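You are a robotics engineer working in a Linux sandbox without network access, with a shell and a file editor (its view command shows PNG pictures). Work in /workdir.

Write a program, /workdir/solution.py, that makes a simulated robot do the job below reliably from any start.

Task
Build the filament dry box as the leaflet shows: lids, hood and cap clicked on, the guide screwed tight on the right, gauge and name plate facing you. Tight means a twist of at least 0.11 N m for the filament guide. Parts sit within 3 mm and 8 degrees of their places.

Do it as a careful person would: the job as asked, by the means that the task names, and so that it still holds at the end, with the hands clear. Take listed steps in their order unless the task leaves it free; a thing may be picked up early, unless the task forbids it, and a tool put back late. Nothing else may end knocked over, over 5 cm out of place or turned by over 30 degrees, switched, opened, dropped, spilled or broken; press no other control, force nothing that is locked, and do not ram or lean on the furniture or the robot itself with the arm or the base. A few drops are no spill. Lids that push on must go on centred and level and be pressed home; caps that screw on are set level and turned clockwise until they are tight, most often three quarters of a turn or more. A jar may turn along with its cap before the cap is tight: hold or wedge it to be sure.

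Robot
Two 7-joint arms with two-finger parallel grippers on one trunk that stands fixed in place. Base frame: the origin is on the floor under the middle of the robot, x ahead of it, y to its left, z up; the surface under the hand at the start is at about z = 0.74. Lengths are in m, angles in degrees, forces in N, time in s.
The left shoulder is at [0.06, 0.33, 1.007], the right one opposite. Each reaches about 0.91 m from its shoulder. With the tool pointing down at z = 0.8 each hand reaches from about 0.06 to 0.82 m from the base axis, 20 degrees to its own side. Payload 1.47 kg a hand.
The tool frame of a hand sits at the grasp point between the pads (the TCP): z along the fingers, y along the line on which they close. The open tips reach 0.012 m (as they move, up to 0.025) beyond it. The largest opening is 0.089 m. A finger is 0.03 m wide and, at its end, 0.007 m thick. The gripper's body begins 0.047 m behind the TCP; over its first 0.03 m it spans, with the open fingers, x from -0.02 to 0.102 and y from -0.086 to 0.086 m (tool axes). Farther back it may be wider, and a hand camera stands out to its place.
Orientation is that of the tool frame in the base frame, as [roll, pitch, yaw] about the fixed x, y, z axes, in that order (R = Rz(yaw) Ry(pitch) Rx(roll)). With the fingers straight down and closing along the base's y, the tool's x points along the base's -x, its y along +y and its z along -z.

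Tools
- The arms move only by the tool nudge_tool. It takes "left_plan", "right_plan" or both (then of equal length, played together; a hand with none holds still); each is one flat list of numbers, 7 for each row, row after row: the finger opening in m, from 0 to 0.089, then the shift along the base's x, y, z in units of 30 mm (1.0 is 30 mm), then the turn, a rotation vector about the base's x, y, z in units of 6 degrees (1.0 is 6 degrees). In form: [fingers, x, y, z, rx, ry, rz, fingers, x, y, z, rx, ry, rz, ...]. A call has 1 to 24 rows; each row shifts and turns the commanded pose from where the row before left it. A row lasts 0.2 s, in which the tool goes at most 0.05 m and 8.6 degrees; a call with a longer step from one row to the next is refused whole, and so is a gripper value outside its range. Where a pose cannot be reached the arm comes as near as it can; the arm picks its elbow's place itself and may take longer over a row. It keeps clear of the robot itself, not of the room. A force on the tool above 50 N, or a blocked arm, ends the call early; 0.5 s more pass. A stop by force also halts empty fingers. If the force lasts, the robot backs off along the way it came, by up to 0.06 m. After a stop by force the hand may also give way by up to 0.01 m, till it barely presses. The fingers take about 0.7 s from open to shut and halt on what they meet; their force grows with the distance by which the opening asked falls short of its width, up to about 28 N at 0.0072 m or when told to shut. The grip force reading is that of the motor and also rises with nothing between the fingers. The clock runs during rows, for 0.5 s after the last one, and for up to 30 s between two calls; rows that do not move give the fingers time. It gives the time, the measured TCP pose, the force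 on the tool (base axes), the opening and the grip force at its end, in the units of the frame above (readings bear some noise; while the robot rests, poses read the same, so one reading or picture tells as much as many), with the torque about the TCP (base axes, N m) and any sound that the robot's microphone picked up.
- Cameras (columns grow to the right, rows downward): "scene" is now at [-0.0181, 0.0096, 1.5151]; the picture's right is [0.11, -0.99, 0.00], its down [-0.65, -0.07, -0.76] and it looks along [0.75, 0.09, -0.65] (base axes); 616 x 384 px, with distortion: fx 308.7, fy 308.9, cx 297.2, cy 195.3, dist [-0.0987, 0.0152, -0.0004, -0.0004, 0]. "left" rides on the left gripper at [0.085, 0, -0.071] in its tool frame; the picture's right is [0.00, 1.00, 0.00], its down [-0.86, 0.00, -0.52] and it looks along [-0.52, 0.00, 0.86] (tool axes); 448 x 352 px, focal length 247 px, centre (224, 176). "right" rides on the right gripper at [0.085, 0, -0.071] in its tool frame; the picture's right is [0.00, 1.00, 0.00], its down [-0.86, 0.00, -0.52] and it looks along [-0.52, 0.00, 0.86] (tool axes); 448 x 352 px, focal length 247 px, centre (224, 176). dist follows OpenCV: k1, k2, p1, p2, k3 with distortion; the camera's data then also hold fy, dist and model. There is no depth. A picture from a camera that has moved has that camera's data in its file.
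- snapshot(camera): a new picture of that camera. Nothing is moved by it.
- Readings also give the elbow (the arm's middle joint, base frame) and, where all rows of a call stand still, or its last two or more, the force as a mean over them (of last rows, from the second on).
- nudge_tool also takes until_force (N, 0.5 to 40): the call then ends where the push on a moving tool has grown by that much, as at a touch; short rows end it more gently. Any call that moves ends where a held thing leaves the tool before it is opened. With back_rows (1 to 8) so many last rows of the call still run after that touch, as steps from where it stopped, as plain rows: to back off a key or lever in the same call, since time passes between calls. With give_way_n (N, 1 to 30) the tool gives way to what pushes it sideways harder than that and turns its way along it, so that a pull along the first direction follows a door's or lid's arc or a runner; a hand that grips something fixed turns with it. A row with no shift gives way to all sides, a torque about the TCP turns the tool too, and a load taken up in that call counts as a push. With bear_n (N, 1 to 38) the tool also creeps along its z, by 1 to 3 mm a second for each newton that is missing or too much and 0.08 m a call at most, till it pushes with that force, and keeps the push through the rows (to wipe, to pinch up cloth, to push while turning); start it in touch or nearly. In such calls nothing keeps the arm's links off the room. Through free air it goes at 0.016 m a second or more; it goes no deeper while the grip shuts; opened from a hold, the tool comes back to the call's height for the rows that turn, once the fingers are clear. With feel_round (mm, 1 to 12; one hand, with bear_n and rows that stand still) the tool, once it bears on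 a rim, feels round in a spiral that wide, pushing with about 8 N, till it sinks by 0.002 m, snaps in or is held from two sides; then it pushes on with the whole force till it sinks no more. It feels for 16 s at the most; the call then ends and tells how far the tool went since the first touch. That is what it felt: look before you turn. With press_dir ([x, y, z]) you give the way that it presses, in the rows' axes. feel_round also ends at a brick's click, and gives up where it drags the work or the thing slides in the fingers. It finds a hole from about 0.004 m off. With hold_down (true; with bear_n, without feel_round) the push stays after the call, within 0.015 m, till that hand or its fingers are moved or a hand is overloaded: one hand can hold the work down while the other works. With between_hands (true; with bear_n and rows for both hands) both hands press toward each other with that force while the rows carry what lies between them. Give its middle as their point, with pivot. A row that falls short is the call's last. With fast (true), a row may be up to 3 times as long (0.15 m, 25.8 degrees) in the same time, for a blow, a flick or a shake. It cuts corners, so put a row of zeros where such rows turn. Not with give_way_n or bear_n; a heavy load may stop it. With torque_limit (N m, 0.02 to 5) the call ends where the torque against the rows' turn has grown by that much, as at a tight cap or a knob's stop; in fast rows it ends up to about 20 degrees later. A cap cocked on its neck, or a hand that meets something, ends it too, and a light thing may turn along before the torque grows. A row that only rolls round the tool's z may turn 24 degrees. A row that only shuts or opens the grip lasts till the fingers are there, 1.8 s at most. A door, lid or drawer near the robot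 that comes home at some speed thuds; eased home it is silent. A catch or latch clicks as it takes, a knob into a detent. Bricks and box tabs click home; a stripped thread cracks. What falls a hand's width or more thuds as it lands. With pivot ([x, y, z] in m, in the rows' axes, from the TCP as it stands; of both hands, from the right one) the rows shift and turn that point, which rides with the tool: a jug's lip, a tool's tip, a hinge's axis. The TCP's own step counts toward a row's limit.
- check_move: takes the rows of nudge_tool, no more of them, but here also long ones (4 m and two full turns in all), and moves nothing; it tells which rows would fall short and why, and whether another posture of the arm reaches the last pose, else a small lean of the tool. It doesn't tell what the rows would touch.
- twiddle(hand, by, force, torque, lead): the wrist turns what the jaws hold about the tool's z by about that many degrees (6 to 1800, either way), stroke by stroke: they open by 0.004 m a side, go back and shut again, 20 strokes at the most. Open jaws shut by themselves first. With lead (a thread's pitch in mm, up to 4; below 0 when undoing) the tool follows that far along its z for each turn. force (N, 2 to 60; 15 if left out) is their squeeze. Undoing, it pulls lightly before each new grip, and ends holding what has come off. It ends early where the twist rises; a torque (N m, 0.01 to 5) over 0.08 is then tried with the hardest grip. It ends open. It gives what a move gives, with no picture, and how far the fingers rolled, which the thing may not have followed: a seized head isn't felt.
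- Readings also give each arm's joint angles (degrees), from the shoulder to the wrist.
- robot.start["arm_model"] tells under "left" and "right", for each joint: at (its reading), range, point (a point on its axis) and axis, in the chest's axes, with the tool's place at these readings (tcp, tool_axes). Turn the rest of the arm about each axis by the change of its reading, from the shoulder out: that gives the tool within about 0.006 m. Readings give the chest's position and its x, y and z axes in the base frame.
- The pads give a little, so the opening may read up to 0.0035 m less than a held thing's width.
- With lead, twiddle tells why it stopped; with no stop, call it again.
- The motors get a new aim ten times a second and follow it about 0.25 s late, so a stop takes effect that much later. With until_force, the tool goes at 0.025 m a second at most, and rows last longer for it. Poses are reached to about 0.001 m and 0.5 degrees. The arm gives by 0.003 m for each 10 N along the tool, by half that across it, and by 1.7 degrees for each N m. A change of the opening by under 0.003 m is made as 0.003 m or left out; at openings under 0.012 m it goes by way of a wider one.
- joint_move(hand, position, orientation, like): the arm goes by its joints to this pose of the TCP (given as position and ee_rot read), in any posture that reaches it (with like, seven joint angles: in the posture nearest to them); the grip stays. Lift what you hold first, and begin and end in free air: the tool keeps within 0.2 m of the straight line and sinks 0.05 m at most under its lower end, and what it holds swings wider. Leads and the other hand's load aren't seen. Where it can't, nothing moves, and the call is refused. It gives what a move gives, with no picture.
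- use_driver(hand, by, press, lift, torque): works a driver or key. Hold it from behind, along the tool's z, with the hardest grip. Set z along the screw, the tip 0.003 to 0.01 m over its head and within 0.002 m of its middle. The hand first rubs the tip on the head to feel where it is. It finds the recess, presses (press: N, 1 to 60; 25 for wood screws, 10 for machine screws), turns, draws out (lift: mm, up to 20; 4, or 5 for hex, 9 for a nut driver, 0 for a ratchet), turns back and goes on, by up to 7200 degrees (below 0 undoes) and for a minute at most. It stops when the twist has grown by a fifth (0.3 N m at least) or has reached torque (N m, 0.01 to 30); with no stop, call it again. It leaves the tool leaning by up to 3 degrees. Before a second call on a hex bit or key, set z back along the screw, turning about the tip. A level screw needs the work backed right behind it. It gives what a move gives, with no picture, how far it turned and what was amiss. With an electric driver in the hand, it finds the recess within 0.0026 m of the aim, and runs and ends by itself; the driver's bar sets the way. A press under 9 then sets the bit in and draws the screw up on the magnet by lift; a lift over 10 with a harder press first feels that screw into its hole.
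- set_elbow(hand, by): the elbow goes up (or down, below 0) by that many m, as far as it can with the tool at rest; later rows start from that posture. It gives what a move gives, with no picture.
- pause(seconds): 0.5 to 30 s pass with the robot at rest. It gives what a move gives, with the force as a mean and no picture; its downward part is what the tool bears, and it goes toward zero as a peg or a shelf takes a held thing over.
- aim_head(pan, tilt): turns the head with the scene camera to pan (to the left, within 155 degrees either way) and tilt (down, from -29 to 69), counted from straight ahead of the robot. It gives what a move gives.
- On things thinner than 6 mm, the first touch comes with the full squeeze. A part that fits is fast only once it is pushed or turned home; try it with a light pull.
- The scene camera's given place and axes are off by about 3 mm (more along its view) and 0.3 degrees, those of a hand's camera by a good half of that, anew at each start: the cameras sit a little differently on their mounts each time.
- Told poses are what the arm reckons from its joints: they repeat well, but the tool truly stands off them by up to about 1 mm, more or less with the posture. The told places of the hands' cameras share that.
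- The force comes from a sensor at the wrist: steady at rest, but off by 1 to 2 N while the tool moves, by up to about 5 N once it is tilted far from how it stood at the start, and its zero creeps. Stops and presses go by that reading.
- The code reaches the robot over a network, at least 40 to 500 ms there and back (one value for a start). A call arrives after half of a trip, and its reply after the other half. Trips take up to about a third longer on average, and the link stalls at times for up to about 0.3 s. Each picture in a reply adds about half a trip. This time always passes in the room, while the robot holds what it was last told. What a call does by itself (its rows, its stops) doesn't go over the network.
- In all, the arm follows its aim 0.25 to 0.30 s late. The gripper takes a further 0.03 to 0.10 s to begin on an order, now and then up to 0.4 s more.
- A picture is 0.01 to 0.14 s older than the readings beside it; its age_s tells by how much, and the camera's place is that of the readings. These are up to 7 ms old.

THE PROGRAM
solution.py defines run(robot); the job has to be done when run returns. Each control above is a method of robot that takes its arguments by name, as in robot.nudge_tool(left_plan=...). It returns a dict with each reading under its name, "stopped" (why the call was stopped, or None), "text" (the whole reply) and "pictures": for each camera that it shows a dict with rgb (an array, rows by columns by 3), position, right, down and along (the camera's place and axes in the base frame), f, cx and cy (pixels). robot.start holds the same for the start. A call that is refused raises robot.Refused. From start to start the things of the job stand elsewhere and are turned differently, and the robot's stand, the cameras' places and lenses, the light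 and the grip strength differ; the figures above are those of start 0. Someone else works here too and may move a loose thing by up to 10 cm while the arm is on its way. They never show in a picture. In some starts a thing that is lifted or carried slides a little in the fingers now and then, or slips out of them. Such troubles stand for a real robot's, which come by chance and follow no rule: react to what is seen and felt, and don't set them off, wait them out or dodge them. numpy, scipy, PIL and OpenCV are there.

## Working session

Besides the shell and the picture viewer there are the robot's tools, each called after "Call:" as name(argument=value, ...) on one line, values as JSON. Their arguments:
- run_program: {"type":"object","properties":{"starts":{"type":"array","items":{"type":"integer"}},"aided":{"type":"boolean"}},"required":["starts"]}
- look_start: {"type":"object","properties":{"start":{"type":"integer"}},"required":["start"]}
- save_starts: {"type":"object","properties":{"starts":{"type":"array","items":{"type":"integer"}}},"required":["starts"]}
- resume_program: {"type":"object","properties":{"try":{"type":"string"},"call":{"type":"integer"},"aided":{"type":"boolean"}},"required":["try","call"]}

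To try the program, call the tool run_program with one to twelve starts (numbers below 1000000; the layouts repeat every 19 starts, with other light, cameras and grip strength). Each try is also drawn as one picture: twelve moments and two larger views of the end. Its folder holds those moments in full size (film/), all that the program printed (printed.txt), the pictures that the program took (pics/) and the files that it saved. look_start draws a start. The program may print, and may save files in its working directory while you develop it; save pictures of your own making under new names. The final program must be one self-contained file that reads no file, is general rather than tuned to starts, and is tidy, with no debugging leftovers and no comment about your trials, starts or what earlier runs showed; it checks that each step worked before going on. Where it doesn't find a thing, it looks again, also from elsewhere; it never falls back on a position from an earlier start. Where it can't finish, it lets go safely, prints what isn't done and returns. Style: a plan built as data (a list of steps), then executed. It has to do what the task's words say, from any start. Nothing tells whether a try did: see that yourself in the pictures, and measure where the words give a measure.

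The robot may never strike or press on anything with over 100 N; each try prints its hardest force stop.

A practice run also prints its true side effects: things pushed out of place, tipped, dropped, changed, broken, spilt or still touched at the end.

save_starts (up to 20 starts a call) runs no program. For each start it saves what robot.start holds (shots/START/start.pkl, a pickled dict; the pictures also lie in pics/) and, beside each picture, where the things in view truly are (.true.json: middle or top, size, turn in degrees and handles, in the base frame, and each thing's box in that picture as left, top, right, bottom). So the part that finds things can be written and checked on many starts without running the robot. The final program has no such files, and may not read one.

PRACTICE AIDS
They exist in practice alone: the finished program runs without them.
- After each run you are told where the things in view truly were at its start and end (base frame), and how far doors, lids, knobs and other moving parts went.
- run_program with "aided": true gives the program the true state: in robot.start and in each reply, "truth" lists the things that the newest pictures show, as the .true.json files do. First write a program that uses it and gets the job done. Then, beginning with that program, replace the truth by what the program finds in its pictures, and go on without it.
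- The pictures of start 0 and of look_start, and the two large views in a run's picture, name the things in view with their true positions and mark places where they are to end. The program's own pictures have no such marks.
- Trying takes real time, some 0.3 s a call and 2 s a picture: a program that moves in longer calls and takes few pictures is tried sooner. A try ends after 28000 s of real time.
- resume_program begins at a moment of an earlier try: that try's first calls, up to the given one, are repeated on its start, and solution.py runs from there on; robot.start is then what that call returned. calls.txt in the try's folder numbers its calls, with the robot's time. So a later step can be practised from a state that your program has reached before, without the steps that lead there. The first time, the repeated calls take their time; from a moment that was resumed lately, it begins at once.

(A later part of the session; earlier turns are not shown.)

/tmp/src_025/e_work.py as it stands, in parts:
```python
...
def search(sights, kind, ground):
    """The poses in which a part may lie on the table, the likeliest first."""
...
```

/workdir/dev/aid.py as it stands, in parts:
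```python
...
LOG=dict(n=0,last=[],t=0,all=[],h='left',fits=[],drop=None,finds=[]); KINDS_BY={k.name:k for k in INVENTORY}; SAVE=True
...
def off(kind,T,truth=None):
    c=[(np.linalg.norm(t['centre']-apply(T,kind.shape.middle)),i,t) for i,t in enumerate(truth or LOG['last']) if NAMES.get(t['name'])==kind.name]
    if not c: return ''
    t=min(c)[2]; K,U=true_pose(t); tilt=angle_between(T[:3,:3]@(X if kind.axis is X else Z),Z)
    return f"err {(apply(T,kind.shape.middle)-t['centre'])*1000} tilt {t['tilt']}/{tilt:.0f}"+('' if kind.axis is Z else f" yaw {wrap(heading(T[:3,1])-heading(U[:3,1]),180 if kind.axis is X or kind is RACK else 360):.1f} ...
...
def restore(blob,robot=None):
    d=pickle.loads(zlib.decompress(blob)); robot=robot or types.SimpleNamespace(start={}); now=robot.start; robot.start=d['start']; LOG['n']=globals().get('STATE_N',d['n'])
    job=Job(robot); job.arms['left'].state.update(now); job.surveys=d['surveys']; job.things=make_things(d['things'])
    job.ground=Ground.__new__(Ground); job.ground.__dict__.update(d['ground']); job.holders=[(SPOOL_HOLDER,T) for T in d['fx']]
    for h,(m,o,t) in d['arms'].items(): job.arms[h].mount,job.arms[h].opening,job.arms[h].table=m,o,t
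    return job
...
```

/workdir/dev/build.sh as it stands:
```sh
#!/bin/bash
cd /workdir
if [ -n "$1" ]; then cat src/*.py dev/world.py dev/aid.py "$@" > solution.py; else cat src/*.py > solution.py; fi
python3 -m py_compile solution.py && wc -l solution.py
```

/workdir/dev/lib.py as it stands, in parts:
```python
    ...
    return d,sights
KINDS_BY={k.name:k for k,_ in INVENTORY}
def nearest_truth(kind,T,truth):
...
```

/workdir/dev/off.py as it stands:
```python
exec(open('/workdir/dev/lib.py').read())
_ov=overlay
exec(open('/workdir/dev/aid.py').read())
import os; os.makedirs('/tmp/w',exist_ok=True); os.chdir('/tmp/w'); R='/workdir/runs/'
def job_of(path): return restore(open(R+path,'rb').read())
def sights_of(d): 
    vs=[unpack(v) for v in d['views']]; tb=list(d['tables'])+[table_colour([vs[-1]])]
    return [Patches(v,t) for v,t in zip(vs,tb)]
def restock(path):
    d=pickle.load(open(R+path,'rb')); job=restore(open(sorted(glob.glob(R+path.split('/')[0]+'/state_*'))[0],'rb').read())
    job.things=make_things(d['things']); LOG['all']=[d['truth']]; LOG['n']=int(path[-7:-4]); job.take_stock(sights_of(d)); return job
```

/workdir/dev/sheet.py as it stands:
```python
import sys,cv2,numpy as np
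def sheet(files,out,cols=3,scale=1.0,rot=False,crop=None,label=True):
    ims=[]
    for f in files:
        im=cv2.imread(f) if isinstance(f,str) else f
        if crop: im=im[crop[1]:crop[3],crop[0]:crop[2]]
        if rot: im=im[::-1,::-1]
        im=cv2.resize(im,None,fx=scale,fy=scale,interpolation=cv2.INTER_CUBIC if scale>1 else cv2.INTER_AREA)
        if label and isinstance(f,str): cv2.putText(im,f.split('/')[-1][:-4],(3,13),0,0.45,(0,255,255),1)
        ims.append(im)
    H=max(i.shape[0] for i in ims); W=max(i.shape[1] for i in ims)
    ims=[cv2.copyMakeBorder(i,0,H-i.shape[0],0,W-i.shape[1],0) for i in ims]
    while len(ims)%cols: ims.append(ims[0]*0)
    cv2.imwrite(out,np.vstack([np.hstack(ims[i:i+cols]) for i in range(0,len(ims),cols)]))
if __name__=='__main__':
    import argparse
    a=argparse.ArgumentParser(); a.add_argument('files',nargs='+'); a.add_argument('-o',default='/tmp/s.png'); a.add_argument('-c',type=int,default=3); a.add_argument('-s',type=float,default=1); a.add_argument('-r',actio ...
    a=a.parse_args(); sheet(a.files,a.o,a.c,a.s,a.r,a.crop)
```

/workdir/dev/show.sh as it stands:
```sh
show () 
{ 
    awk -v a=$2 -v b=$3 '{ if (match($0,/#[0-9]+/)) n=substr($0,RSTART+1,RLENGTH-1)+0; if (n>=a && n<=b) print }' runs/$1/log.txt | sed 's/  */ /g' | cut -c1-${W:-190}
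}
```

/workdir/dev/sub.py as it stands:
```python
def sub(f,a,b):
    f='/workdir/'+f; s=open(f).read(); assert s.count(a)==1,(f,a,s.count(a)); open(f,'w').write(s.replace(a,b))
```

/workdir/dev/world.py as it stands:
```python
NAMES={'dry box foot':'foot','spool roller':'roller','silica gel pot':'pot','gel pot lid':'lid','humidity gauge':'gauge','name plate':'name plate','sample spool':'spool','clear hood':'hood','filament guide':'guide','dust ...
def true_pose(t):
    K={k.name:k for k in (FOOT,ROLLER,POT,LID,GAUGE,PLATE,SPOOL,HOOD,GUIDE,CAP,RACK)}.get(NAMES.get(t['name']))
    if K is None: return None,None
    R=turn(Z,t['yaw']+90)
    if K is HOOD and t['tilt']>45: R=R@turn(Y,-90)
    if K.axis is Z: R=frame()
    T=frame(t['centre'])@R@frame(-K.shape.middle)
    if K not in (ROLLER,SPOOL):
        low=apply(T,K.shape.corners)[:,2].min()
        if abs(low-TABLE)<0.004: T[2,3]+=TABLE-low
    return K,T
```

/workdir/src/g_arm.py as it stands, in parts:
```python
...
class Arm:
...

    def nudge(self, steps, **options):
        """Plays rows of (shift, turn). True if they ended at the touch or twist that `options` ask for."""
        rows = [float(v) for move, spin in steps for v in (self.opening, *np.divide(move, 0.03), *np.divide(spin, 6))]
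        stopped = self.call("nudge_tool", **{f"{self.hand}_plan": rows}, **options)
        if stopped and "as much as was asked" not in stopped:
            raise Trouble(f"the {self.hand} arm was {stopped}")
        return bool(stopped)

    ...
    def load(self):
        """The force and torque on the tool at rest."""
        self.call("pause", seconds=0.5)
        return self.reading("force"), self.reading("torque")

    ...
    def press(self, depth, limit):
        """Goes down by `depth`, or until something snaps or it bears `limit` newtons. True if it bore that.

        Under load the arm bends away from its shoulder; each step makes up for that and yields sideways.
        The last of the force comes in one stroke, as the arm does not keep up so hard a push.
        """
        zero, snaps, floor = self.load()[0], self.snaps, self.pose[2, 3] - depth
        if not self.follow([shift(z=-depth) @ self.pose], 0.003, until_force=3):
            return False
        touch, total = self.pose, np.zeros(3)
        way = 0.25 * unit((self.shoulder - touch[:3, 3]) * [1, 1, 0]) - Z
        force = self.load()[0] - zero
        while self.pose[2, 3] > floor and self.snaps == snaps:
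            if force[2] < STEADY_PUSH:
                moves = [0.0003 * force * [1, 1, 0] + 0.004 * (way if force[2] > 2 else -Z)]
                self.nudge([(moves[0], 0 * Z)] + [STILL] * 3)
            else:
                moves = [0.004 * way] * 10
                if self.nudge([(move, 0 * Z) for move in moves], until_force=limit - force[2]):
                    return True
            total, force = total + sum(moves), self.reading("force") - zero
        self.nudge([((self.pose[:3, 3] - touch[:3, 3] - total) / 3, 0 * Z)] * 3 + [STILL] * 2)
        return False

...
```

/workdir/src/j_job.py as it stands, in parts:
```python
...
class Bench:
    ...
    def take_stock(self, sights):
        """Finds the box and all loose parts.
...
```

Call:
resume_program(try="027_start78", call=350, aided=true)

```text
start 78: the program ran to its end; ended at 655 s after 43 calls; force stops 0; side effects: drybox hood is still touched; picture: runs/029_start78/film.png
truly, at the start (base frame, m): spool roller middle [0.568, 0.117, 0.763], turned -111.0 degrees; spool roller middle [0.542, 0.052, 0.763], turned -111.0 degrees; silica gel pot middle [0.659, -0.101, 0.76], turned 151.0 degrees; silica gel pot middle [0.623, 0.506, 0.76], turned 158.0 degrees; silica gel pot middle [0.714, 0.365, 0.76], turned -105.0 degrees; humidity gauge middle [0.59, -0.031, 0.756], turned 99.0 degrees; name plate middle [0.477, -0.073, 0.752], turned 125.0 degrees; sample spool middle [0.843, 0.17, 0.806], turned -55.0 degrees; gel pot lid middle [0.685, 0.23, 0.745], turned 136.0 degrees; gel pot lid middle [0.617, 0.289, 0.745], turned -41.0 degrees; gel pot lid middle [0.539, 0.265, 0.745], turned 110.0 degrees; clear hood middle [0.677, -0.268, 0.789], turned -64.0 degrees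; filament guide middle [0.514, -0.26, 0.755], turned 11.0 degrees; dust cap middle [0.516, -0.33, 0.748], turned 35.0 degrees; roller holder middle [0.555, 0.085, 0.751], turned -111.0 degrees; dry box foot middle [0.7, 0.05, 0.756], turned -90.0 degrees
truly, at the end (base frame, m): spool roller middle [0.71, 0.084, 0.767], turned -90.0 degrees; spool roller middle [0.71, 0.015, 0.767], turned -90.0 degrees; silica gel pot middle [0.732, -0.028, 0.77], turned 147.0 degrees; silica gel pot middle [0.688, 0.127, 0.77], turned 129.0 degrees; humidity gauge middle [0.684, -0.025, 0.766], turned -90.0 degrees; name plate middle [0.644, 0.05, 0.762], turned -90.0 degrees; sample spool middle [0.711, 0.05, 0.827], turned -90.0 degrees; gel pot lid middle [0.732, 0.127, 0.79], turned 136.0 degrees; gel pot lid middle [0.732, -0.028, 0.79], turned -73.0 degrees; gel pot lid middle [0.688, 0.127, 0.79], turned 110.0 degrees; clear hood middle [0.71, 0.05, 0.836], turned -90.0 degrees; filament guide middle [0.514, -0.26, 0.755], turned 11.0 degrees; dust cap middle [0.516, -0.33, 0.748], turned 35.0 degrees; dry box foot middle [0.7, 0.05, 0.756], turned -90.0 degrees; roller holder middle [0.555, 0.085, 0.751], turned -111.0 degrees; spool holder middle [0.843, 0.17, 0.753], turned -55.0 degrees
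d()
    ~~~~~~~~~~^^^^^^^^^^^^^^^^^^^^^^^^^^^^^^^^^^^^^^^^^^^^^^^^^^^
  File "solution.py", line 1284, in nudge
    raise Trouble(f"the {self.hand} arm was {stopped}")
<run_path>.Trouble: the left arm was stopped in row 12 (left hand): the arm was blocked; the commanded pose is now the measured one
```

```bash
cd /workdir; . dev/show.sh; W=230 show 029_start78 361 410 | sed 's/ q \[.*//; s/ M \[[^]]*\]//'
```

```text
 #361 nudge l t607 p [716.1 48.4 951.1] F [-1.4, 0.4, 5.1] g 0.0 22.3
 #362 nudge l t608 p [715.6 48.5 951.1] F [0.3, -0.2, 8.2] g 0.0 21.5
 #363 nudge l t610 p [715.6 48.4 951.1] F [-0.6, 0.1, 11.8] g 0.0 22.7
 #364 nudge l t611 p [715.3 48.5 951.1] F [0.3, -0.2, 16.0] g 0.0 21.9
 #365 nudge l t612 p [715.3 48.5 951. ] F [-0.6, 0.0, 19.8] g 0.0 21.5
 #366 nudge l t614 p [715.4 48.3 951. ] F [-0.8, 0.3, 23.1] g 0.0 21.9
 #367 nudge l t616 p [714.7 48.9 950.3] F [-1.9, 0.4, 3.1] g 0.0 23.3 STOP HEARD snap
 #368 nudge l t618 p [ 693.7 54.7 1010.9] F [-0.5, -0.2, 1.0] g 0.0 22.4
 #369 pause l t619 p [ 693.8 54.7 1010.6] F [-0.6, -0.2, 0.9] g 0.0 22.9
== click hood 369 618.9 cpu 1
 #370 nudge l t620 p [ 694. 54.6 1015.5] F [-0.6, 0.1, 0.8] g 0.0452 0.1
 #371 locate hood moved [-0.1 -0.4 0. ] [ 0. 0. -0.] s0.80/0.93 L0.47 err [-0.1 -0. -0. ] tilt 0/0 yaw 0.1 
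 #372 nudge l t622 p [ 694. 54.6 1015.5] F [-0.8, 0.1, 0.7] g 0.0 22.7
 #373 nudge l t625 p [714.2 48.9 956.7] F [-0.9, 0.1, 0.7] g 0.0 22.4
 #374 nudge l t626 p [715.5 48.3 954.1] F [-0.7, -0.3, 0.7] g 0.0 22.9
 #375 pause l t627 p [715.4 48.2 954.1] F [-0.7, -0.3, 0.5] g 0.0 22.4
 #376 nudge l t628 p [715.4 48.4 949.8] F [-1.0, -0.1, 1.6] g 0.0 22.9 STOP
 #377 pause l t629 p [715.5 48.3 949.8] F [-0.8, 0.1, 1.2] g 0.0 22.9
 #378 nudge l t631 p [715.5 48.2 949.8] F [-2.2, 0.5, 5.3] g 0.0 22.1
 #379 nudge l t632 p [715.5 48.4 949.8] F [-0.9, -0.1, 8.6] g 0.0 22.1
 #380 nudge l t634 p [715.3 48.5 949.8] F [-1.2, 0.4, 11.9] g 0.0 22.1
 #381 nudge l t635 p [715.1 48.5 949.8] F [0.5, -0.8, 15.7] g 0.0 21.7
 #382 nudge l t636 p [715. 48.6 949.8] F [1.1, -0.3, 19.4] g 0.0 22.1
 #383 nudge l t638 p [715. 48.6 949.8] F [-1.2, 0.5, 23.4] g 0.0 21.9
 #384 nudge l t640 p [714.7 48.9 950.3] F [-1.9, 0.4, 3.1] g 0.0 22.2 STOP
 #385 nudge l t642 p [ 693.5 54.4 1010.6] F [-0.4, 0.1, 0.9] g 0.0 22.9
 #386 pause l t643 p [ 693.6 54.4 1010.5] F [-0.6, 0.0, 0.8] g 0.0 22.4
== click hood 386 642.9 cpu 2
 #387 nudge l t644 p [ 693.6 54.4 1015.1] F [-0.5, -0.1, 0.8] g 0.0452 0.0
 #388 locate hood moved [ 0. -0. 0.] [ 0. 0. -0.] s0.78/0.93 L0.47 err [-0.1 -0.1 -0. ] tilt 0/0 yaw 0.1 
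 #389 nudge l t646 p [ 693.6 54.4 1015. ] F [-0.5, -0.3, 0.6] g 0.0 20.7
 #390 nudge l t649 p [714.5 49. 957. ] F [-0.5, 0.0, 0.7] g 0.0 20.6
 #391 nudge l t650 p [715.5 48. 954.4] F [-0.5, -0.1, 0.7] g 0.0 20.5
 #392 nudge l t651 p [715.5 48. 949.9] F [-0.3, 0.0, 1.4] g 0.0 20.6 STOP
 #393 nudge l t655 p [714.7 48.3 950.2] F [-0.8, 0.0, 2.5] g 0.0 20.9 !!stopped in row 12 (left hand): the arm was blocked; the commanded pose is now the measured one
Traceback (most recent call last):
 File "solution.py", line 2081, in run
 main(job)
 ~~~~^^^^^
 File "solution.py", line 2095, in main
 job.click(step); a=job.arms[LOG['h']]; job.locate_box(a,a.look())
 ~~~~~~~~~^^^^^^
 File "solution.py", line 1998, in <lambda>
 g=getattr(cls,name); setattr(cls,name,lambda self,*a,**k:f(types.MethodType(g,self),self,*a,**k))
 ~^^^^^^^^^^^^^^^^^^^^^^^^^^^^^^^^^^^^^^
 File "solution.py", line 2052, in stepped
 self.arms['left'].load(); print('==',step.action,step.kind.name,LOG['n'],LOG['t'],f'cpu {time.process_time():.0f}'); save_state(self); return g(step)
 ~^^^^^^
 File "solution.py", line 1834, in click
 firm = arm.press(0.016, 42)
 File "solution.py", line 2092, in press
 self.nudge([STILL]*12,bear_n=38,press_dir=unit(way).tolist()); self.load()
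 ~~~~~~~~~~^^^^^^^^^^^^^^^^^^^^^^^^^^^^^^^^^^^^^^^^^^^^^^^^^^^
 File "solution.py", line 1284, in nudge
 raise Trouble(f"the {self.hand} arm was {stopped}")
<run_path>.Trouble: the left arm was stopped in row 12 (left hand): the arm was blocked; the commanded pose is now the measured one
```

```bash
cd /workdir; python3 - <<'E'
exec(open('/workdir/dev/sub.py').read())
sub('src/g_arm.py','moves = [0.004 * way] * 10','moves = [0.0048 * way] * 10')
sub('src/g_arm.py','''    def nudge(self, steps, **options):
        """Plays rows of (shift, turn). True if they ended at the touch or twist that `options` ask for."""''','''    def nudge(self, steps, **options):
        """Plays rows of (shift, turn). True if they ended at a touch that `options` ask for."""''')
sub('src/g_arm.py','''        if stopped and "as much as was asked" not in stopped:''','''        if stopped and not (options and ("as much as was asked" in stopped or "blocked" in stopped)):''')
E
cat > /tmp/g6.py <<'E'
exec(open('/workdir/dev/off.py').read())
import io
fs=[sorted(glob.glob(d+'/survey_*'))[0] for d in sorted(glob.glob(R+'02[57]_*'))][int(sys.argv[1])::2]
for f in fs:
    o=sys.stdout; sys.stdout=b=io.StringIO()
    d=pickle.load(open(f,'rb')); job=restore(open(sorted(glob.glob(os.path.dirname(f)+'/state_*'))[0],'rb').read()); job.things=[]; job.holders=[]
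    LOG['all']=[d['truth']]; job.take_stock(sights_of(d)); sys.stdout=o; bad=[]
    for l in b.getvalue().split('\n'):
        m=re.search(r'found (.*?) m0.*err \[(.*?)\] tilt (\d+)/(\d+)(?: yaw (\S+))?',l)
        if m and (max(abs(float(x)) for x in m[2].split())>4 or (m[5] and 4<abs(float(m[5]))<(176 if m[1][0] in 'gnf' else 181))): bad.append(l)
        if 'MISSING' in l: bad.append(l)
    print(f[-28:],*bad,flush=True)
E
sed -i '1a import re' /tmp/g6.py; (python3 /tmp/g6.py 0 > /tmp/o0 2>&1 &  python3 /tmp/g6.py 1 > /tmp/o1 2>&1; wait); cat /tmp/o0 /tmp/o1 | cut -c1-200
```

```text
Traceback (most recent call last):
  File "/tmp/g6.py", line 1, in <module>
    exec(open('/workdir/dev/off.py').read())
    ~~~~^^^^^^^^^^^^^^^^^^^^^^^^^^^^^^^^^^^^
  File "<string>", line 1, in <module>
  File "<string>", line 61, in <module>
TypeError: cannot unpack non-iterable Kind object
Traceback (most recent call last):
  File "/tmp/g6.py", line 1, in <module>
    exec(open('/workdir/dev/off.py').read())
    ~~~~^^^^^^^^^^^^^^^^^^^^^^^^^^^^^^^^^^^^
  File "<string>", line 1, in <module>
  File "<string>", line 61, in <module>
TypeError: cannot unpack non-iterable Kind object
```

```bash
cd /workdir; sed -i 's/for k,_ in INVENTORY/for k in INVENTORY/' dev/lib.py dev/world.py; grep -n INVENTORY dev/lib.py dev/world.py | cut -c1-160; (python3 /tmp/g6.py 0 > /tmp/o0 2>&1 &  python3 /tmp/g6.py 1 > /tmp/o1 2>&1; wait); cat /tmp/o0 /tmp/o1 | cut -c1-200
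```

```text
dev/lib.py:61:KINDS_BY={k.name:k for k in INVENTORY}
s/025_start57/survey_029.pkl
s/025_start60/survey_029.pkl
s/025_start64/survey_029.pkl
s/025_start66/survey_029.pkl
s/025_start68/survey_029.pkl  #30 found pot m0 [660.9 257.7 759.8] err [-4.1 -1.3 -0.2] tilt 0/0  #30 found pot m0 [547.8 192.  759.8] err [-4.2 -1.  -0.2] tilt 0/0  #30 found lid m0 [527.8 331.8 745.
s/025_start70/survey_029.pkl
s/027_start76/survey_029.pkl
s/027_start78/survey_029.pkl
s/027_start84/survey_029.pkl
s/027_start86/survey_030.pkl
s/027_start91/survey_029.pkl
s/027_start93/survey_029.pkl
s/025_start58/survey_029.pkl
s/025_start62/survey_029.pkl
s/025_start65/survey_029.pkl
s/025_start67/survey_029.pkl
s/025_start69/survey_029.pkl
s/025_start71/survey_029.pkl  #30 found pot m0 [859.7 137.  759.8] err [-4.3 -1.  -0.2] tilt 0/0
s/027_start77/survey_029.pkl
s/027_start80/survey_029.pkl
s/027_start85/survey_029.pkl
s/027_start87/survey_029.pkl
s/027_start92/survey_030.pkl
s/027_start94/survey_029.pkl
```

```bash
cd /workdir; dev/build.sh dev/none.py
```

```text
2084 solution.py
```

Call:
run_program(starts=[77,80,97,98,100,101,102,105,106,107,108,112], aided=true)

```text
start 77: the program ran to its end; ended at 1295 s after 642 calls; force stops 0; side effects: none; picture: runs/030_start77/film.png
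truly, at the start (base frame, m): spool roller middle [0.669, -0.003, 0.763], turned -87.0 degrees; spool roller middle [0.673, -0.073, 0.763], turned -87.0 degrees; silica gel pot middle [0.609, 0.086, 0.76], turned -112.0 degrees; silica gel pot middle [0.617, 0.255, 0.76], turned -105.0 degrees; silica gel pot middle [0.773, 0.286, 0.76], turned -153.0 degrees; humidity gauge middle [0.634, -0.16, 0.756], turned 59.0 degrees; name plate middle [0.746, -0.262, 0.752], turned 160.0 degrees; sample spool middle [0.768, 0.134, 0.806], turned -110.0 degrees; gel pot lid middle [0.596, 0.031, 0.745], turned 177.0 degrees; gel pot lid middle [0.69, 0.097, 0.745], turned -176.0 degrees; gel pot lid middle [0.62, 0.144, 0.745], turned 84.0 degrees; clear hood middle [0.857, -0.373, 0.826], turned -97.0 degrees; filament guide middle [0.666, -0.244, 0.755], turned 90.0 degrees; dust cap middle [0.647, -0.289, 0.748], turned -105.0 degrees; roller holder middle [0.671, -0.037, 0.751], turned -87.0 degrees; spool holder middle [0.768, 0.134, 0.753], turned -110.0 degrees
truly, at the end (base frame, m): spool roller middle [0.81, -0.135, 0.767], turned -90.0 degrees; spool roller middle [0.81, -0.066, 0.767], turned -90.0 degrees; silica gel pot middle [0.832, -0.023, 0.77], turned -128.0 degrees; silica gel pot middle [0.788, -0.023, 0.77], turned -135.0 degrees; silica gel pot middle [0.831, -0.177, 0.77], turned 177.0 degrees; humidity gauge middle [0.784, -0.176, 0.766], turned -90.0 degrees; name plate middle [0.744, -0.101, 0.762], turned -90.0 degrees; sample spool middle [0.81, -0.1, 0.827], turned -90.0 degrees; gel pot lid middle [0.831, -0.177, 0.79], turned 161.0 degrees; gel pot lid middle [0.832, -0.023, 0.79], turned 168.0 degrees; gel pot lid middle [0.788, -0.023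, 0.79], turned 69.0 degrees; clear hood middle [0.81, -0.1, 0.836], turned -90.0 degrees; filament guide middle [0.81, -0.172, 0.917], turned 90.0 degrees; dust cap middle [0.81, -0.172, 0.931], turned -77.0 degrees
LEFT 0

start 80: the program ran to its end; ended at 1182 s after 635 calls; force stops 0; side effects: none; picture: runs/030_start80/film.png
truly, at the start (base frame, m): spool roller middle [0.578, 0.064, 0.763], turned -85.0 degrees; spool roller middle [0.584, -0.006, 0.763], turned -85.0 degrees; silica gel pot middle [0.538, 0.418, 0.76], turned -99.0 degrees; silica gel pot middle [0.619, 0.221, 0.76], turned 151.0 degrees; silica gel pot middle [0.67, 0.41, 0.76], turned -34.0 degrees; humidity gauge middle [0.556, -0.156, 0.756], turned 151.0 degrees; name plate middle [0.623, -0.271, 0.752], turned -41.0 degrees; sample spool middle [0.851, 0.268, 0.806], turned -109.0 degrees; gel pot lid middle [0.76, 0.199, 0.745], turned -100.0 degrees; gel pot lid middle [0.671, 0.279, 0.745], turned 127.0 degrees; gel pot lid middle [0.739, 0.288, 0.745], turned 52.0 degrees; clear hood middle [0.781, -0.295, 0.789], turned -110.0 degrees; filament guide middle [0.587, -0.34, 0.755], turned 93.0 degrees; dust cap middle [0.6, -0.206, 0.748], turned -142.0 degrees; roller holder middle [0.581, 0.029, 0.751], turned -85.0 degrees; dry box foot middle [0.75, 0.05, 0.756], turned -90.0 degrees
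truly, at the end (base frame, m): spool roller middle [0.76, 0.015, 0.767], turned -90.0 degrees; silica gel pot middle [0.738, 0.127, 0.77], turned -130.0 degrees; silica gel pot middle [0.781, -0.028, 0.77], turned -93.0 degrees; humidity gauge middle [0.733, -0.025, 0.766], turned -90.0 degrees; name plate middle [0.694, 0.05, 0.762], turned -90.0 degrees; sample spool middle [0.76, 0.049, 0.827], turned -90.0 degrees; gel pot lid middle [0.782, 0.126, 0.79], turned -101.0 degrees; gel pot lid middle [0.738, 0.127, 0.79], turned 111.0 degrees; gel pot lid middle [0.781, -0.028, 0.79], turned 23.0 degrees; clear hood middle [0.759, 0.049, 0.836], turned -90.0 degrees; filament guide middle [0.759, -0.023, 0.917], turned 153.0 degrees; dust cap middle [0.759, -0.023, 0.932], turned -128.0 degrees
LEFT 0

start 97: the program ran to its end; ended at 1190 s after 636 calls; force stops 0; side effects: none; picture: runs/030_start97/film.png
truly, at the start (base frame, m): spool roller middle [0.568, 0.117, 0.763], turned -111.0 degrees; spool roller middle [0.542, 0.052, 0.763], turned -111.0 degrees; silica gel pot middle [0.659, -0.101, 0.76], turned 151.0 degrees; silica gel pot middle [0.623, 0.506, 0.76], turned 158.0 degrees; silica gel pot middle [0.714, 0.365, 0.76], turned -105.0 degrees; humidity gauge middle [0.59, -0.031, 0.756], turned 99.0 degrees; name plate middle [0.477, -0.073, 0.752], turned 125.0 degrees; sample spool middle [0.843, 0.171, 0.806], turned -55.0 degrees; gel pot lid middle [0.684, 0.23, 0.745], turned 137.0 degrees; gel pot lid middle [0.617, 0.289, 0.745], turned -41.0 degrees; gel pot lid middle [0.539, 0.265, 0.745], turned 110.0 degrees; clear hood middle [0.677, -0.268, 0.789], turned -64.0 degrees; filament guide middle [0.514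, -0.26, 0.755], turned 11.0 degrees; dust cap middle [0.516, -0.33, 0.748], turned 35.0 degrees; roller holder middle [0.555, 0.085, 0.751], turned -111.0 degrees
truly, at the end (base frame, m): spool roller middle [0.708, 0.082, 0.767], turned -91.0 degrees; spool roller middle [0.707, 0.013, 0.767], turned -91.0 degrees; silica gel pot middle [0.727, -0.03, 0.77], turned 149.0 degrees; silica gel pot middle [0.687, 0.125, 0.77], turned 128.0 degrees; humidity gauge middle [0.68, -0.027, 0.766], turned -91.0 degrees; name plate middle [0.642, 0.049, 0.762], turned -91.0 degrees; sample spool middle [0.706, 0.048, 0.827], turned -91.0 degrees; gel pot lid middle [0.73, 0.125, 0.79], turned 136.0 degrees; gel pot lid middle [0.727, -0.03, 0.79], turned -71.0 degrees; gel pot lid middle [0.687, 0.125, 0.79], turned 108.0 degrees; clear hood middle [0.707, 0.048, 0.836], turned -91.0 degrees; filament guide middle [0.706, -0.024, 0.917], turned 41.0 degrees; dust cap middle [0.706, -0.024, 0.931], turned 65.0 degrees
LEFT 0

start 98: the program ran to its end; ended at 2437 s after 1252 calls; force stops 0; side effects: none; picture: runs/030_start98/film.png
truly, at the start (base frame, m): spool roller middle [0.619, 0.083, 0.763], turned -96.0 degrees; spool roller middle [0.612, 0.013, 0.763], turned -96.0 degrees; silica gel pot middle [0.693, 0.389, 0.76], turned 37.0 degrees; silica gel pot middle [0.571, 0.263, 0.76], turned 90.0 degrees; silica gel pot middle [0.914, 0.306, 0.76], turned -177.0 degrees; humidity gauge middle [0.726, -0.101, 0.756], turned -1.0 degrees; name plate middle [0.549, -0.077, 0.752], turned -45.0 degrees; sample spool middle [0.741, 0.252, 0.806], turned -111.0 degrees; gel pot lid middle [0.6, 0.196, 0.745], turned 40.0 degrees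; gel pot lid middle [0.655, 0.287, 0.745], turned 107.0 degrees; gel pot lid middle [0.601, 0.353, 0.745], turned -141.0 degrees; clear hood middle [0.762, -0.288, 0.789], turned -21.0 degrees; filament guide middle [0.603, -0.152, 0.755], turned -41.0 degrees; dust cap middle [0.559, -0.221, 0.748], turned 19.0 degrees; spool holder middle [0.741, 0.252, 0.753], turned -111.0 degrees; roller holder middle [0.615, 0.049, 0.751], turned -96.0 degrees
truly, at the end (base frame, m): spool roller middle [0.759, 0.082, 0.767], turned -91.0 degrees; spool roller middle [0.757, 0.013, 0.767], turned -91.0 degrees; silica gel pot middle [0.737, 0.125, 0.77], turned 6.0 degrees; silica gel pot middle [0.778, -0.03, 0.77], turned 59.0 degrees; silica gel pot middle [0.781, 0.125, 0.77], turned -152.0 degrees; humidity gauge middle [0.73, -0.027, 0.766], turned -91.0 degrees; name plate middle [0.692, 0.05, 0.762], turned -91.0 degrees; sample spool middle [0.758, 0.048, 0.827], turned 89.0 degrees; gel pot lid middle [0.781, 0.125, 0.79], turned 39.0 degrees; gel pot lid middle [0.778, -0.03, 0.79], turned 46.0 degrees; gel pot lid middle [0.737, 0.125, 0.79], turned -157.0 degrees; clear hood middle [0.758, 0.048, 0.836], turned -91.0 degrees; filament guide middle [0.756, -0.024, 0.917], turned -26.0 degrees; dust cap middle [0.595, -0.099, 0.749], turned 87.0 degrees
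LEFT 2

start 100: the program ran to its end; ended at 1199 s after 645 calls; force stops 0; side effects: none; picture: runs/030_start100/film.png
truly, at the start (base frame, m): spool roller middle [0.521, 0.168, 0.763], turned -108.0 degrees; spool roller middle [0.499, 0.101, 0.763], turned -108.0 degrees; silica gel pot middle [0.444, -0.058, 0.76], turned 143.0 degrees; silica gel pot middle [0.528, 0.411, 0.76], turned -72.0 degrees; silica gel pot middle [0.429, 0.324, 0.76], turned -158.0 degrees; humidity gauge middle [0.519, -0.044, 0.756], turned -174.0 degrees; name plate middle [0.581, -0.044, 0.752], turned 29.0 degrees; sample spool middle [0.798, 0.209, 0.806], turned -123.0 degrees; gel pot lid middle [0.58, 0.287, 0.745], turned -78.0 degrees; gel pot lid middle [0.493, 0.312, 0.745], turned 70.0 degrees; gel pot lid middle [0.496, 0.491, 0.745], turned -166.0 degrees; clear hood middle [0.638, -0.167, 0.789], turned -175.0 degrees; filament guide middle [0.47, -0.227, 0.755], turned -47.0 degrees; dust cap middle [0.707, -0.303, 0.748], turned -19.0 degrees; roller holder middle [0.51, 0.135, 0.751], turned -108.0 degrees; dry box foot middle [0.65, 0.1, 0.756], turned -90.0 degrees
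truly, at the end (base frame, m): spool roller middle [0.66, 0.134, 0.767], turned -91.0 degrees; spool roller middle [0.658, 0.065, 0.767], turned -91.0 degrees; silica gel pot middle [0.68, 0.022, 0.77], turned 158.0 degrees; silica gel pot middle [0.637, 0.176, 0.77], turned -173.0 degrees; humidity gauge middle [0.632, 0.024, 0.766], turned -91.0 degrees; name plate middle [0.593, 0.1, 0.762], turned -91.0 degrees; sample spool middle [0.658, 0.099, 0.828], turned -91.0 degrees; gel pot lid middle [0.681, 0.176, 0.79], turned -93.0 degrees; gel pot lid middle [0.68, 0.022, 0.79], turned 40.0 degrees; gel pot lid middle [0.637, 0.176, 0.79], turned 163.0 degrees; clear hood middle [0.659, 0.099, 0.836], turned -91.0 degrees; filament guide middle [0.658, 0.027, 0.917], turned -18.0 degrees; dust cap middle [0.658, 0.027, 0.932], turned 11.0 degrees
LEFT 0

start 101: the program ran to its end; ended at 1094 s after 632 calls; force stops 0; side effects: none; picture: runs/030_start101/film.png
truly, at the start (base frame, m): spool roller middle [0.489, 0.006, 0.763], turned -96.0 degrees; spool roller middle [0.481, -0.063, 0.763], turned -96.0 degrees; silica gel pot middle [0.552, 0.265, 0.76], turned -161.0 degrees; silica gel pot middle [0.831, 0.059, 0.76], turned 22.0 degrees; silica gel pot middle [0.574, 0.11, 0.76], turned -20.0 degrees; humidity gauge middle [0.464, -0.172, 0.756], turned -168.0 degrees; name plate middle [0.51, -0.135, 0.752], turned 171.0 degrees; sample spool middle [0.662, 0.2, 0.806], turned -87.0 degrees; gel pot lid middle [0.517, 0.091, 0.745], turned 104.0 degrees; gel pot lid middle [0.579, 0.198, 0.745], turned -173.0 degrees; gel pot lid middle [0.486, 0.296, 0.745], turned -152.0 degrees; clear hood middle [0.729, -0.308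, 0.789], turned 159.0 degrees; filament guide middle [0.537, -0.191, 0.755], turned 107.0 degrees; dust cap middle [0.535, -0.274, 0.748], turned 13.0 degrees; roller holder middle [0.485, -0.028, 0.751], turned -96.0 degrees; spool holder middle [0.662, 0.2, 0.753], turned -87.0 degrees
truly, at the end (base frame, m): silica gel pot middle [0.638, 0.026, 0.77], turned 154.0 degrees; silica gel pot middle [0.681, -0.128, 0.77], turned 6.0 degrees; humidity gauge middle [0.633, -0.126, 0.766], turned -90.0 degrees; name plate middle [0.594, -0.051, 0.762], turned -90.0 degrees; sample spool middle [0.659, -0.051, 0.827], turned -90.0 degrees; gel pot lid middle [0.682, 0.026, 0.79], turned 89.0 degrees; gel pot lid middle [0.681, -0.128, 0.79], turned 126.0 degrees; gel pot lid middle [0.638, 0.026, 0.79], turned 177.0 degrees; clear hood middle [0.66, -0.051, 0.836], turned -90.0 degrees; filament guide middle [0.659, -0.123, 0.917], turned 121.0 degrees; dust cap middle [0.659, -0.123, 0.931], turned 28.0 degrees
LEFT 0

start 102: the program ran to its end; ended at 1324 s after 744 calls; force stops 0; side effects: none; picture: runs/030_start102/film.png
truly, at the start (base frame, m): spool roller middle [0.484, 0.143, 0.763], turned -91.0 degrees; spool roller middle [0.482, 0.073, 0.763], turned -91.0 degrees; silica gel pot middle [0.776, 0.271, 0.76], turned -129.0 degrees; silica gel pot middle [0.509, 0.223, 0.76], turned 172.0 degrees; silica gel pot middle [0.441, 0.284, 0.76], turned -94.0 degrees; humidity gauge middle [0.554, 0.06, 0.756], turned -104.0 degrees; name plate middle [0.572, -0.11, 0.752], turned 125.0 degrees; sample spool middle [0.695, 0.346, 0.806], turned -109.0 degrees; gel pot lid middle [0.613, 0.31, 0.745], turned -98.0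 degrees; gel pot lid middle [0.601, 0.377, 0.745], turned -140.0 degrees; gel pot lid middle [0.593, 0.492, 0.745], turned -4.0 degrees; clear hood middle [0.706, -0.146, 0.789], turned -94.0 degrees; filament guide middle [0.571, -0.046, 0.755], turned 104.0 degrees; dust cap middle [0.518, -0.127, 0.748], turned -39.0 degrees; roller holder middle [0.483, 0.109, 0.751], turned -91.0 degrees; dry box foot middle [0.65, 0.1, 0.756], turned -90.0 degrees
truly, at the end (base frame, m): spool roller middle [0.658, 0.065, 0.767], turned -91.0 degrees; silica gel pot middle [0.679, 0.022, 0.77], turned 123.0 degrees; silica gel pot middle [0.637, 0.176, 0.77], turned -110.0 degrees; humidity gauge middle [0.631, 0.024, 0.766], turned -91.0 degrees; name plate middle [0.593, 0.1, 0.762], turned -91.0 degrees; sample spool middle [0.658, 0.099, 0.827], turned -91.0 degrees; gel pot lid middle [0.682, 0.176, 0.79], turned -113.0 degrees; gel pot lid middle [0.679, 0.022, 0.79], turned 159.0 degrees; gel pot lid middle [0.637, 0.176, 0.79], turned -35.0 degrees; clear hood middle [0.658, 0.099, 0.836], turned -91.0 degrees; filament guide middle [0.657, 0.027, 0.917], turned 104.0 degrees; dust cap middle [0.657, 0.027, 0.932], turned -24.0 degrees
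LEFT 0

start 105: the program ran to its end; ended at 1245 s after 706 calls; force stops 0; side effects: none; picture: runs/030_start105/film.png
truly, at the start (base frame, m): spool roller middle [0.557, 0.01, 0.763], turned -84.0 degrees; spool roller middle [0.565, -0.06, 0.763], turned -84.0 degrees; silica gel pot middle [0.626, 0.396, 0.76], turned 157.0 degrees; silica gel pot middle [0.521, 0.2, 0.76], turned 170.0 degrees; silica gel pot middle [0.755, 0.176, 0.76], turned -165.0 degrees; humidity gauge middle [0.601, -0.175, 0.756], turned -96.0 degrees; name plate middle [0.523, -0.204, 0.752], turned -16.0 degrees; sample spool middle [0.839, 0.154, 0.806], turned -103.0 degrees; gel pot lid middle [0.53, 0.141, 0.745], turned -122.0 degrees; gel pot lid middle [0.722, 0.278, 0.745], turned -122.0 degrees; gel pot lid middle [0.56, 0.353, 0.745], turned -86.0 degrees; clear hood middle [0.771, -0.325, 0.789], turned 140.0 degrees; filament guide middle [0.594, -0.282, 0.755], turned -1.0 degrees; dust cap middle [0.572, -0.391, 0.748], turned 100.0 degrees; roller holder middle [0.561, -0.024, 0.751], turned -84.0 degrees; dry box foot middle [0.7, 0.0, 0.756], turned -90.0 degrees
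truly, at the end (base frame, m): spool roller middle [0.71, 0.032, 0.767], turned -91.0 degrees; spool roller middle [0.708, -0.037, 0.767], turned -91.0 degrees; silica gel pot middle [0.688, 0.075, 0.77], turned 125.0 degrees; silica gel pot middle [0.729, -0.08, 0.77], turned 139.0 degrees; silica gel pot middle [0.732, 0.074, 0.77], turned -166.0 degrees; humidity gauge middle [0.681, -0.077, 0.766], turned -91.0 degrees; name plate middle [0.643, -0.001, 0.762], turned -91.0 degrees; sample spool middle [0.709, -0.002, 0.827], turned -91.0 degrees; gel pot lid middle [0.729, -0.08, 0.79], turned -153.0 degrees; gel pot lid middle [0.732, 0.074, 0.79], turned -139.0 degrees; gel pot lid middle [0.688, 0.075, 0.79], turned -103.0 degrees; clear hood middle [0.708, -0.002, 0.836], turned -91.0 degrees; filament guide middle [0.707, -0.074, 0.917], turned 14.0 degrees; dust cap middle [0.707, -0.074, 0.931], turned 130.0 degrees
LEFT 0

start 106: the program ran to its end; ended at 1538 s after 726 calls; force stops 0; side effects: none; picture: runs/030_start106/film.png
truly, at the start (base frame, m): spool roller middle [0.547, 0.027, 0.763], turned -100.0 degrees; spool roller middle [0.535, -0.042, 0.763], turned -100.0 degrees; silica gel pot middle [0.586, 0.25, 0.76], turned 18.0 degrees; silica gel pot middle [0.552, 0.193, 0.76], turned -69.0 degrees; silica gel pot middle [0.665, 0.259, 0.76], turned -65.0 degrees; humidity gauge middle [0.57, -0.182, 0.756], turned 30.0 degrees; name plate middle [0.528, -0.232, 0.752], turned 162.0 degrees; sample spool middle [0.77, 0.253, 0.806], turned -98.0 degrees; gel pot lid middle [0.636, 0.158, 0.745], turned -88.0 degrees; gel pot lid middle [0.505, 0.128, 0.745], turned -55.0 degrees; gel pot lid middle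 [0.532, 0.333, 0.745], turned 48.0 degrees; clear hood middle [0.765, -0.328, 0.789], turned 56.0 degrees; filament guide middle [0.551, -0.284, 0.755], turned 41.0 degrees; dust cap middle [0.504, -0.428, 0.748], turned 111.0 degrees; roller holder middle [0.541, -0.007, 0.751], turned -100.0 degrees; dry box foot middle [0.7, 0.0, 0.756], turned -90.0 degrees
truly, at the end (base frame, m): spool roller middle [0.709, 0.032, 0.767], turned -91.0 degrees; spool roller middle [0.708, -0.037, 0.767], turned -91.0 degrees; silica gel pot middle [0.688, 0.075, 0.77], turned -13.0 degrees; silica gel pot middle [0.728, -0.08, 0.77], turned -100.0 degrees; humidity gauge middle [0.681, -0.076, 0.766], turned -92.0 degrees; name plate middle [0.643, -0.001, 0.762], turned -91.0 degrees; sample spool middle [0.709, -0.002, 0.827], turned -91.0 degrees; gel pot lid middle [0.732, 0.074, 0.79], turned -88.0 degrees; gel pot lid middle [0.728, -0.08, 0.79], turned -86.0 degrees; gel pot lid middle [0.688, 0.075, 0.79], turned 32.0 degrees; clear hood middle [0.708, -0.002, 0.836], turned -91.0 degrees; filament guide middle [0.707, -0.074, 0.917], turned 55.0 degrees; dust cap middle [0.707, -0.074, 0.932], turned 65.0 degrees
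LEFT 0

start 107: the program ran to its end; ended at 1176 s after 646 calls; force stops 0; side effects: none; picture: runs/030_start107/film.png
truly, at the start (base frame, m): spool roller middle [0.53, -0.013, 0.763], turned -92.0 degrees; spool roller middle [0.527, -0.083, 0.763], turned -92.0 degrees; silica gel pot middle [0.808, 0.049, 0.76], turned -114.0 degrees; silica gel pot middle [0.796, 0.207, 0.76], turned 97.0 degrees; silica gel pot middle [0.599, 0.247, 0.76], turned 123.0 degrees; humidity gauge middle [0.513, -0.197, 0.756], turned 137.0 degrees; name plate middle [0.546, -0.149, 0.752], turned 166.0 degrees; sample spool middle [0.673, 0.138, 0.806], turned -128.0 degrees; gel pot lid middle [0.548, 0.112, 0.745], turned 148.0 degrees; gel pot lid middle [0.542, 0.223, 0.745], turned -86.0 degrees; gel pot lid middle [0.501, 0.301, 0.745], turned 160.0 degrees; clear hood middle [0.731, -0.271, 0.789], turned -2.0 degrees; filament guide middle [0.585, -0.381, 0.755], turned -44.0 degrees; dust cap middle [0.606, -0.441, 0.748], turned 34.0 degrees; roller holder middle [0.528, -0.047, 0.751], turned -92.0 degrees; spool holder middle [0.673, 0.138, 0.753], turned -128.0 degrees
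truly, at the end (base frame, m): spool roller middle [0.71, -0.017, 0.767], turned -91.0 degrees; spool roller middle [0.709, -0.086, 0.767], turned -91.0 degrees; silica gel pot middle [0.732, 0.025, 0.77], turned -114.0 degrees; silica gel pot middle [0.731, -0.129, 0.77], turned 97.0 degrees; silica gel pot middle [0.689, 0.026, 0.77], turned 107.0 degrees; humidity gauge middle [0.682, -0.126, 0.766], turned -91.0 degrees; name plate middle [0.644, -0.05, 0.762], turned -91.0 degrees; sample spool middle [0.71, -0.051, 0.827], turned -91.0 degrees; gel pot lid middle [0.732, 0.025, 0.79], turned 132.0 degrees; gel pot lid middle [0.731, -0.129, 0.79], turned -162.0 degrees; gel pot lid middle [0.689, 0.026, 0.79], turned 129.0 degrees; clear hood middle [0.709, -0.051, 0.836], turned -91.0 degrees; filament guide middle [0.708, -0.123, 0.917], turned -30.0 degrees; dust cap middle [0.708, -0.123, 0.932], turned 64.0 degrees
LEFT 0

start 108: the program ran to its end; ended at 1169 s after 659 calls; force stops 0; side effects: none; picture: runs/030_start108/film.png
truly, at the start (base frame, m): spool roller middle [0.557, 0.082, 0.763], turned -104.0 degrees; spool roller middle [0.539, 0.015, 0.763], turned -104.0 degrees; silica gel pot middle [0.626, 0.201, 0.76], turned 71.0 degrees; silica gel pot middle [0.505, 0.374, 0.76], turned 88.0 degrees; silica gel pot middle [0.715, 0.422, 0.76], turned -69.0 degrees; humidity gauge middle [0.626, -0.156, 0.756], turned -80.0 degrees; name plate middle [0.568, -0.123, 0.752], turned -171.0 degrees; sample spool middle [0.676, 0.311, 0.806], turned -97.0 degrees; gel pot lid middle [0.513, 0.195, 0.745], turned 102.0 degrees; gel pot lid middle [0.564, 0.177, 0.745], turned 1.0 degrees; gel pot lid middle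 [0.594, 0.397, 0.745], turned 100.0 degrees; clear hood middle [0.767, -0.233, 0.789], turned 0.0 degrees; filament guide middle [0.552, -0.187, 0.755], turned 117.0 degrees; dust cap middle [0.674, -0.372, 0.748], turned -69.0 degrees; spool holder middle [0.676, 0.311, 0.753], turned -97.0 degrees; roller holder middle [0.548, 0.049, 0.751], turned -104.0 degrees
truly, at the end (base frame, m): spool roller middle [0.709, 0.084, 0.767], turned -90.0 degrees; spool roller middle [0.709, 0.015, 0.767], turned -90.0 degrees; silica gel pot middle [0.687, 0.126, 0.77], turned 66.0 degrees; silica gel pot middle [0.731, -0.028, 0.77], turned -70.0 degrees; humidity gauge middle [0.683, -0.025, 0.766], turned -90.0 degrees; name plate middle [0.643, 0.05, 0.762], turned -90.0 degrees; sample spool middle [0.709, 0.049, 0.827], turned -90.0 degrees; gel pot lid middle [0.731, -0.028, 0.79], turned 86.0 degrees; gel pot lid middle [0.731, 0.126, 0.79], turned -1.0 degrees; gel pot lid middle [0.687, 0.126, 0.79], turned 69.0 degrees; clear hood middle [0.709, 0.049, 0.836], turned -90.0 degrees; filament guide middle [0.709, -0.023, 0.917], turned 133.0 degrees; dust cap middle [0.709, -0.023, 0.932], turned -40.0 degrees
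LEFT 0

start 112: the program ran to its end; ended at 1430 s after 755 calls; force stops 0; side effects: none; picture: runs/030_start112/film.png
truly, at the start (base frame, m): spool roller middle [0.552, 0.056, 0.763], turned -81.0 degrees; spool roller middle [0.564, -0.013, 0.763], turned -81.0 degrees; silica gel pot middle [0.857, 0.201, 0.76], turned 131.0 degrees; silica gel pot middle [0.535, 0.281, 0.76], turned 81.0 degrees; silica gel pot middle [0.506, 0.35, 0.76], turned 90.0 degrees; humidity gauge middle [0.559, -0.107, 0.756], turned -34.0 degrees; name plate middle [0.631, -0.149, 0.752], turned 68.0 degrees; sample spool middle [0.704, 0.25, 0.806], turned -81.0 degrees; gel pot lid middle [0.551, 0.157, 0.745], turned 77.0 degrees; gel pot lid middle [0.595, 0.215, 0.745], turned 98.0 degrees; gel pot lid middle [0.635, 0.38, 0.745], turned -144.0 degrees; clear hood middle [0.806, -0.209, 0.826], turned -115.0 degrees; filament guide middle [0.557, -0.285, 0.755], turned 19.0 degrees; dust cap middle [0.599, -0.375, 0.748], turned 82.0 degrees; roller holder middle [0.558, 0.022, 0.751], turned -81.0 degrees; spool holder middle [0.704, 0.25, 0.753], turned -81.0 degrees
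truly, at the end (base frame, m): spool roller middle [0.71, 0.084, 0.767], turned -90.0 degrees; spool roller middle [0.709, 0.015, 0.767], turned -90.0 degrees; silica gel pot middle [0.731, -0.028, 0.77], turned 50.0 degrees; silica gel pot middle [0.687, 0.126, 0.77], turned 89.0 degrees; humidity gauge middle [0.683, -0.026, 0.766], turned -90.0 degrees; name plate middle [0.643, 0.05, 0.762], turned -90.0 degrees; sample spool middle [0.71, 0.049, 0.827], turned -90.0 degrees; gel pot lid middle [0.731, -0.028, 0.79], turned 62.0 degrees; gel pot lid middle [0.731, 0.126, 0.79], turned 109.0 degrees; gel pot lid middle [0.687, 0.126, 0.79], turned -173.0 degrees; clear hood middle [0.709, 0.05, 0.836], turned -90.0 degrees; filament guide middle [0.709, -0.022, 0.917], turned 34.0 degrees; dust cap middle [0.709, -0.022, 0.931], turned 111.0 degrees
LEFT 0
```

```bash
cd /workdir; N=12 python3 dev/summ.py 030
```

```text
030_start77 L1 calls 642 t 1295 snaps 5
030_start80 L4 calls 635 t 1182 snaps 5
030_start97 L2 calls 636 t 1190 snaps 5
030_start98 L3 calls 1252 t 2437 snaps 4
     #114 [place pot] the pot is not where it was
     ERR #140 found lid m0 [654.4 287. 745.5] err [-0.6 0. 0.5] tilt 0/180
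     #141 examine pot
     #394 held hood moved [-0.1 -8.2 -1.1] [-2.6 -0. -0.4] s0.64/0.83 L0.65 err [ 1.3 -0.2 -2.1] tilt 2/2 yaw -0.4
     #690 [place cap] heard thud
     #690 [place cap] stopped in row 17 (left hand): the held thing left the tool; the comma
     #690 [place cap] the left arm was stopped in row 17 (left hand): the held thing left the tool
     #722 examine cap
     ERR #750 held cap moved [ 0.2 0.2 -0.1] [-0.1 0.1 0. ] s0.54/0.72 L0.64 err [-1. -0.5 0.5] tilt 178/0 
     ERR #750 locate hood moved [-2.2 -2. -0. ] [ 0. 0. -0.2] s0.77/0.11 L0.28 err [-2.1 -4.5 -0. ] tilt 0/0 yaw -0.2 
     [place cap] #758 down left 8.3
     ERR #760 held cap moved [ 0.1 -0. -0. ] [-0.1 0.1 0. ] s0.56/0.72 L0.64 err [-1. -0.8 1.5] tilt 179/0 
030_start100 L5 calls 645 t 1199 snaps 5
     #278 held name plate moved [-0.9 0.1 -0.5] [0.1 2.5 0.2] s0.89/0.72 L0.65 err [-0.8 -0.4 0.1] tilt 1/3 yaw 0.
030_start101 L6 calls 632 t 1094 snaps 5
030_start102 L7 calls 744 t 1324 snaps 5
     #73 [place pot] the hand met something on its way to the pot
     ERR #101 found lid m0 [612.1 309.4 745.5] err [-0.9 -0.6 0.5] tilt 0/180
     ERR #101 found lid m0 [599.7 377.5 745.5] err [-1.3 0.5 0.5] tilt 0/180
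     ERR #101 found lid m0 [591.2 491.5 745.5] err [-1.8 -0.5 0.5] tilt 0/180
     #102 examine pot
     #130 [place pot] the foot is not where it was
     ERR #160 found lid m0 [611.6 309.4 745.5] err [-1.4 -0.6 0.5] tilt 0/180
     ERR #160 found lid m0 [591. 491.8 745.5] err [-2. -0.2 0.5] tilt 0/180
     ERR #160 found lid m0 [599.8 376.4 745.5] err [-1.2 -0.6 0.5] tilt 0/180
     #161 examine pot
     #486 held guide moved [-1.1 0.6 -2.1] [ 0.7 1.5 -0. ] s0.53/0.78 L0.57 err [-0.9 0.9 -1.8] tilt 0/2 SLID
030_start105 L10 calls 706 t 1244 snaps 5
     ERR #323 locate hood moved [ -0.4 -11.1 0. ] [ 0. -0. -4.5] s0.32/0.74 L0.14 err [-34.4 38.8 -0.6] tilt 90/90 yaw -4.1 
     #323 [place hood] the hood is not where it was
030_start106 L11 calls 726 t 1538 snaps 5
     #118 [place pot] the pot is not where it was
     #147 examine pot
030_start107 L12 calls 646 t 1176 snaps 5
030_start108 L13 calls 659 t 1169 snaps 6
     #321 held hood moved [ 0.8 -6.2 0. ] [-2.3 -0.3 -0.2] s0.78/0.19 L0.39 err [ 0.5 0.5 -1.2] tilt 3/2 yaw -0.2 
     #343 held hood moved [-1.8 0.2 -6.9] [ 0. 0.7 -0. ] s0.76/0.81 L0.55 err [ 0.2 0.1 -0.9] tilt 0/1 yaw -0.0 SL
     #589 [screw guide] heard pop
030_start112 L17 calls 755 t 1430 snaps 5
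     #57 [place roller] stopped in row 6 (left hand): the held thing left the tool; the comman
     #57 [place roller] the left arm was stopped in row 6 (left hand): the held thing left the tool
     ERR #85 found roller m0 [605.9 -4.7 767.5] err [ 0.9 0.3 -0.5] tilt 52/128 yaw 9.9
     #86 examine roller
     ERR #97 found roller m0 [605. -4.9 768.6] err [0. 0.1 0.6] tilt 52/128 yaw 9.9
     ERR #99 locate roller moved [-0.3 -0.1 0. ] [-0. -0. -0.4] s0.57/1.00 L0.63 err [-0.3 -0. 0.6] tilt 52/128 yaw 9.5 
     ERR #102 locate roller moved [2. 1. 0.] [-0. -0. -0.3] s0.58/1.00 L0.61 err [1.7 0.9 0.6] tilt 52/128 yaw 9.2 
     #267 [place lid] the lid is not where it was
     #297 examine lid
```

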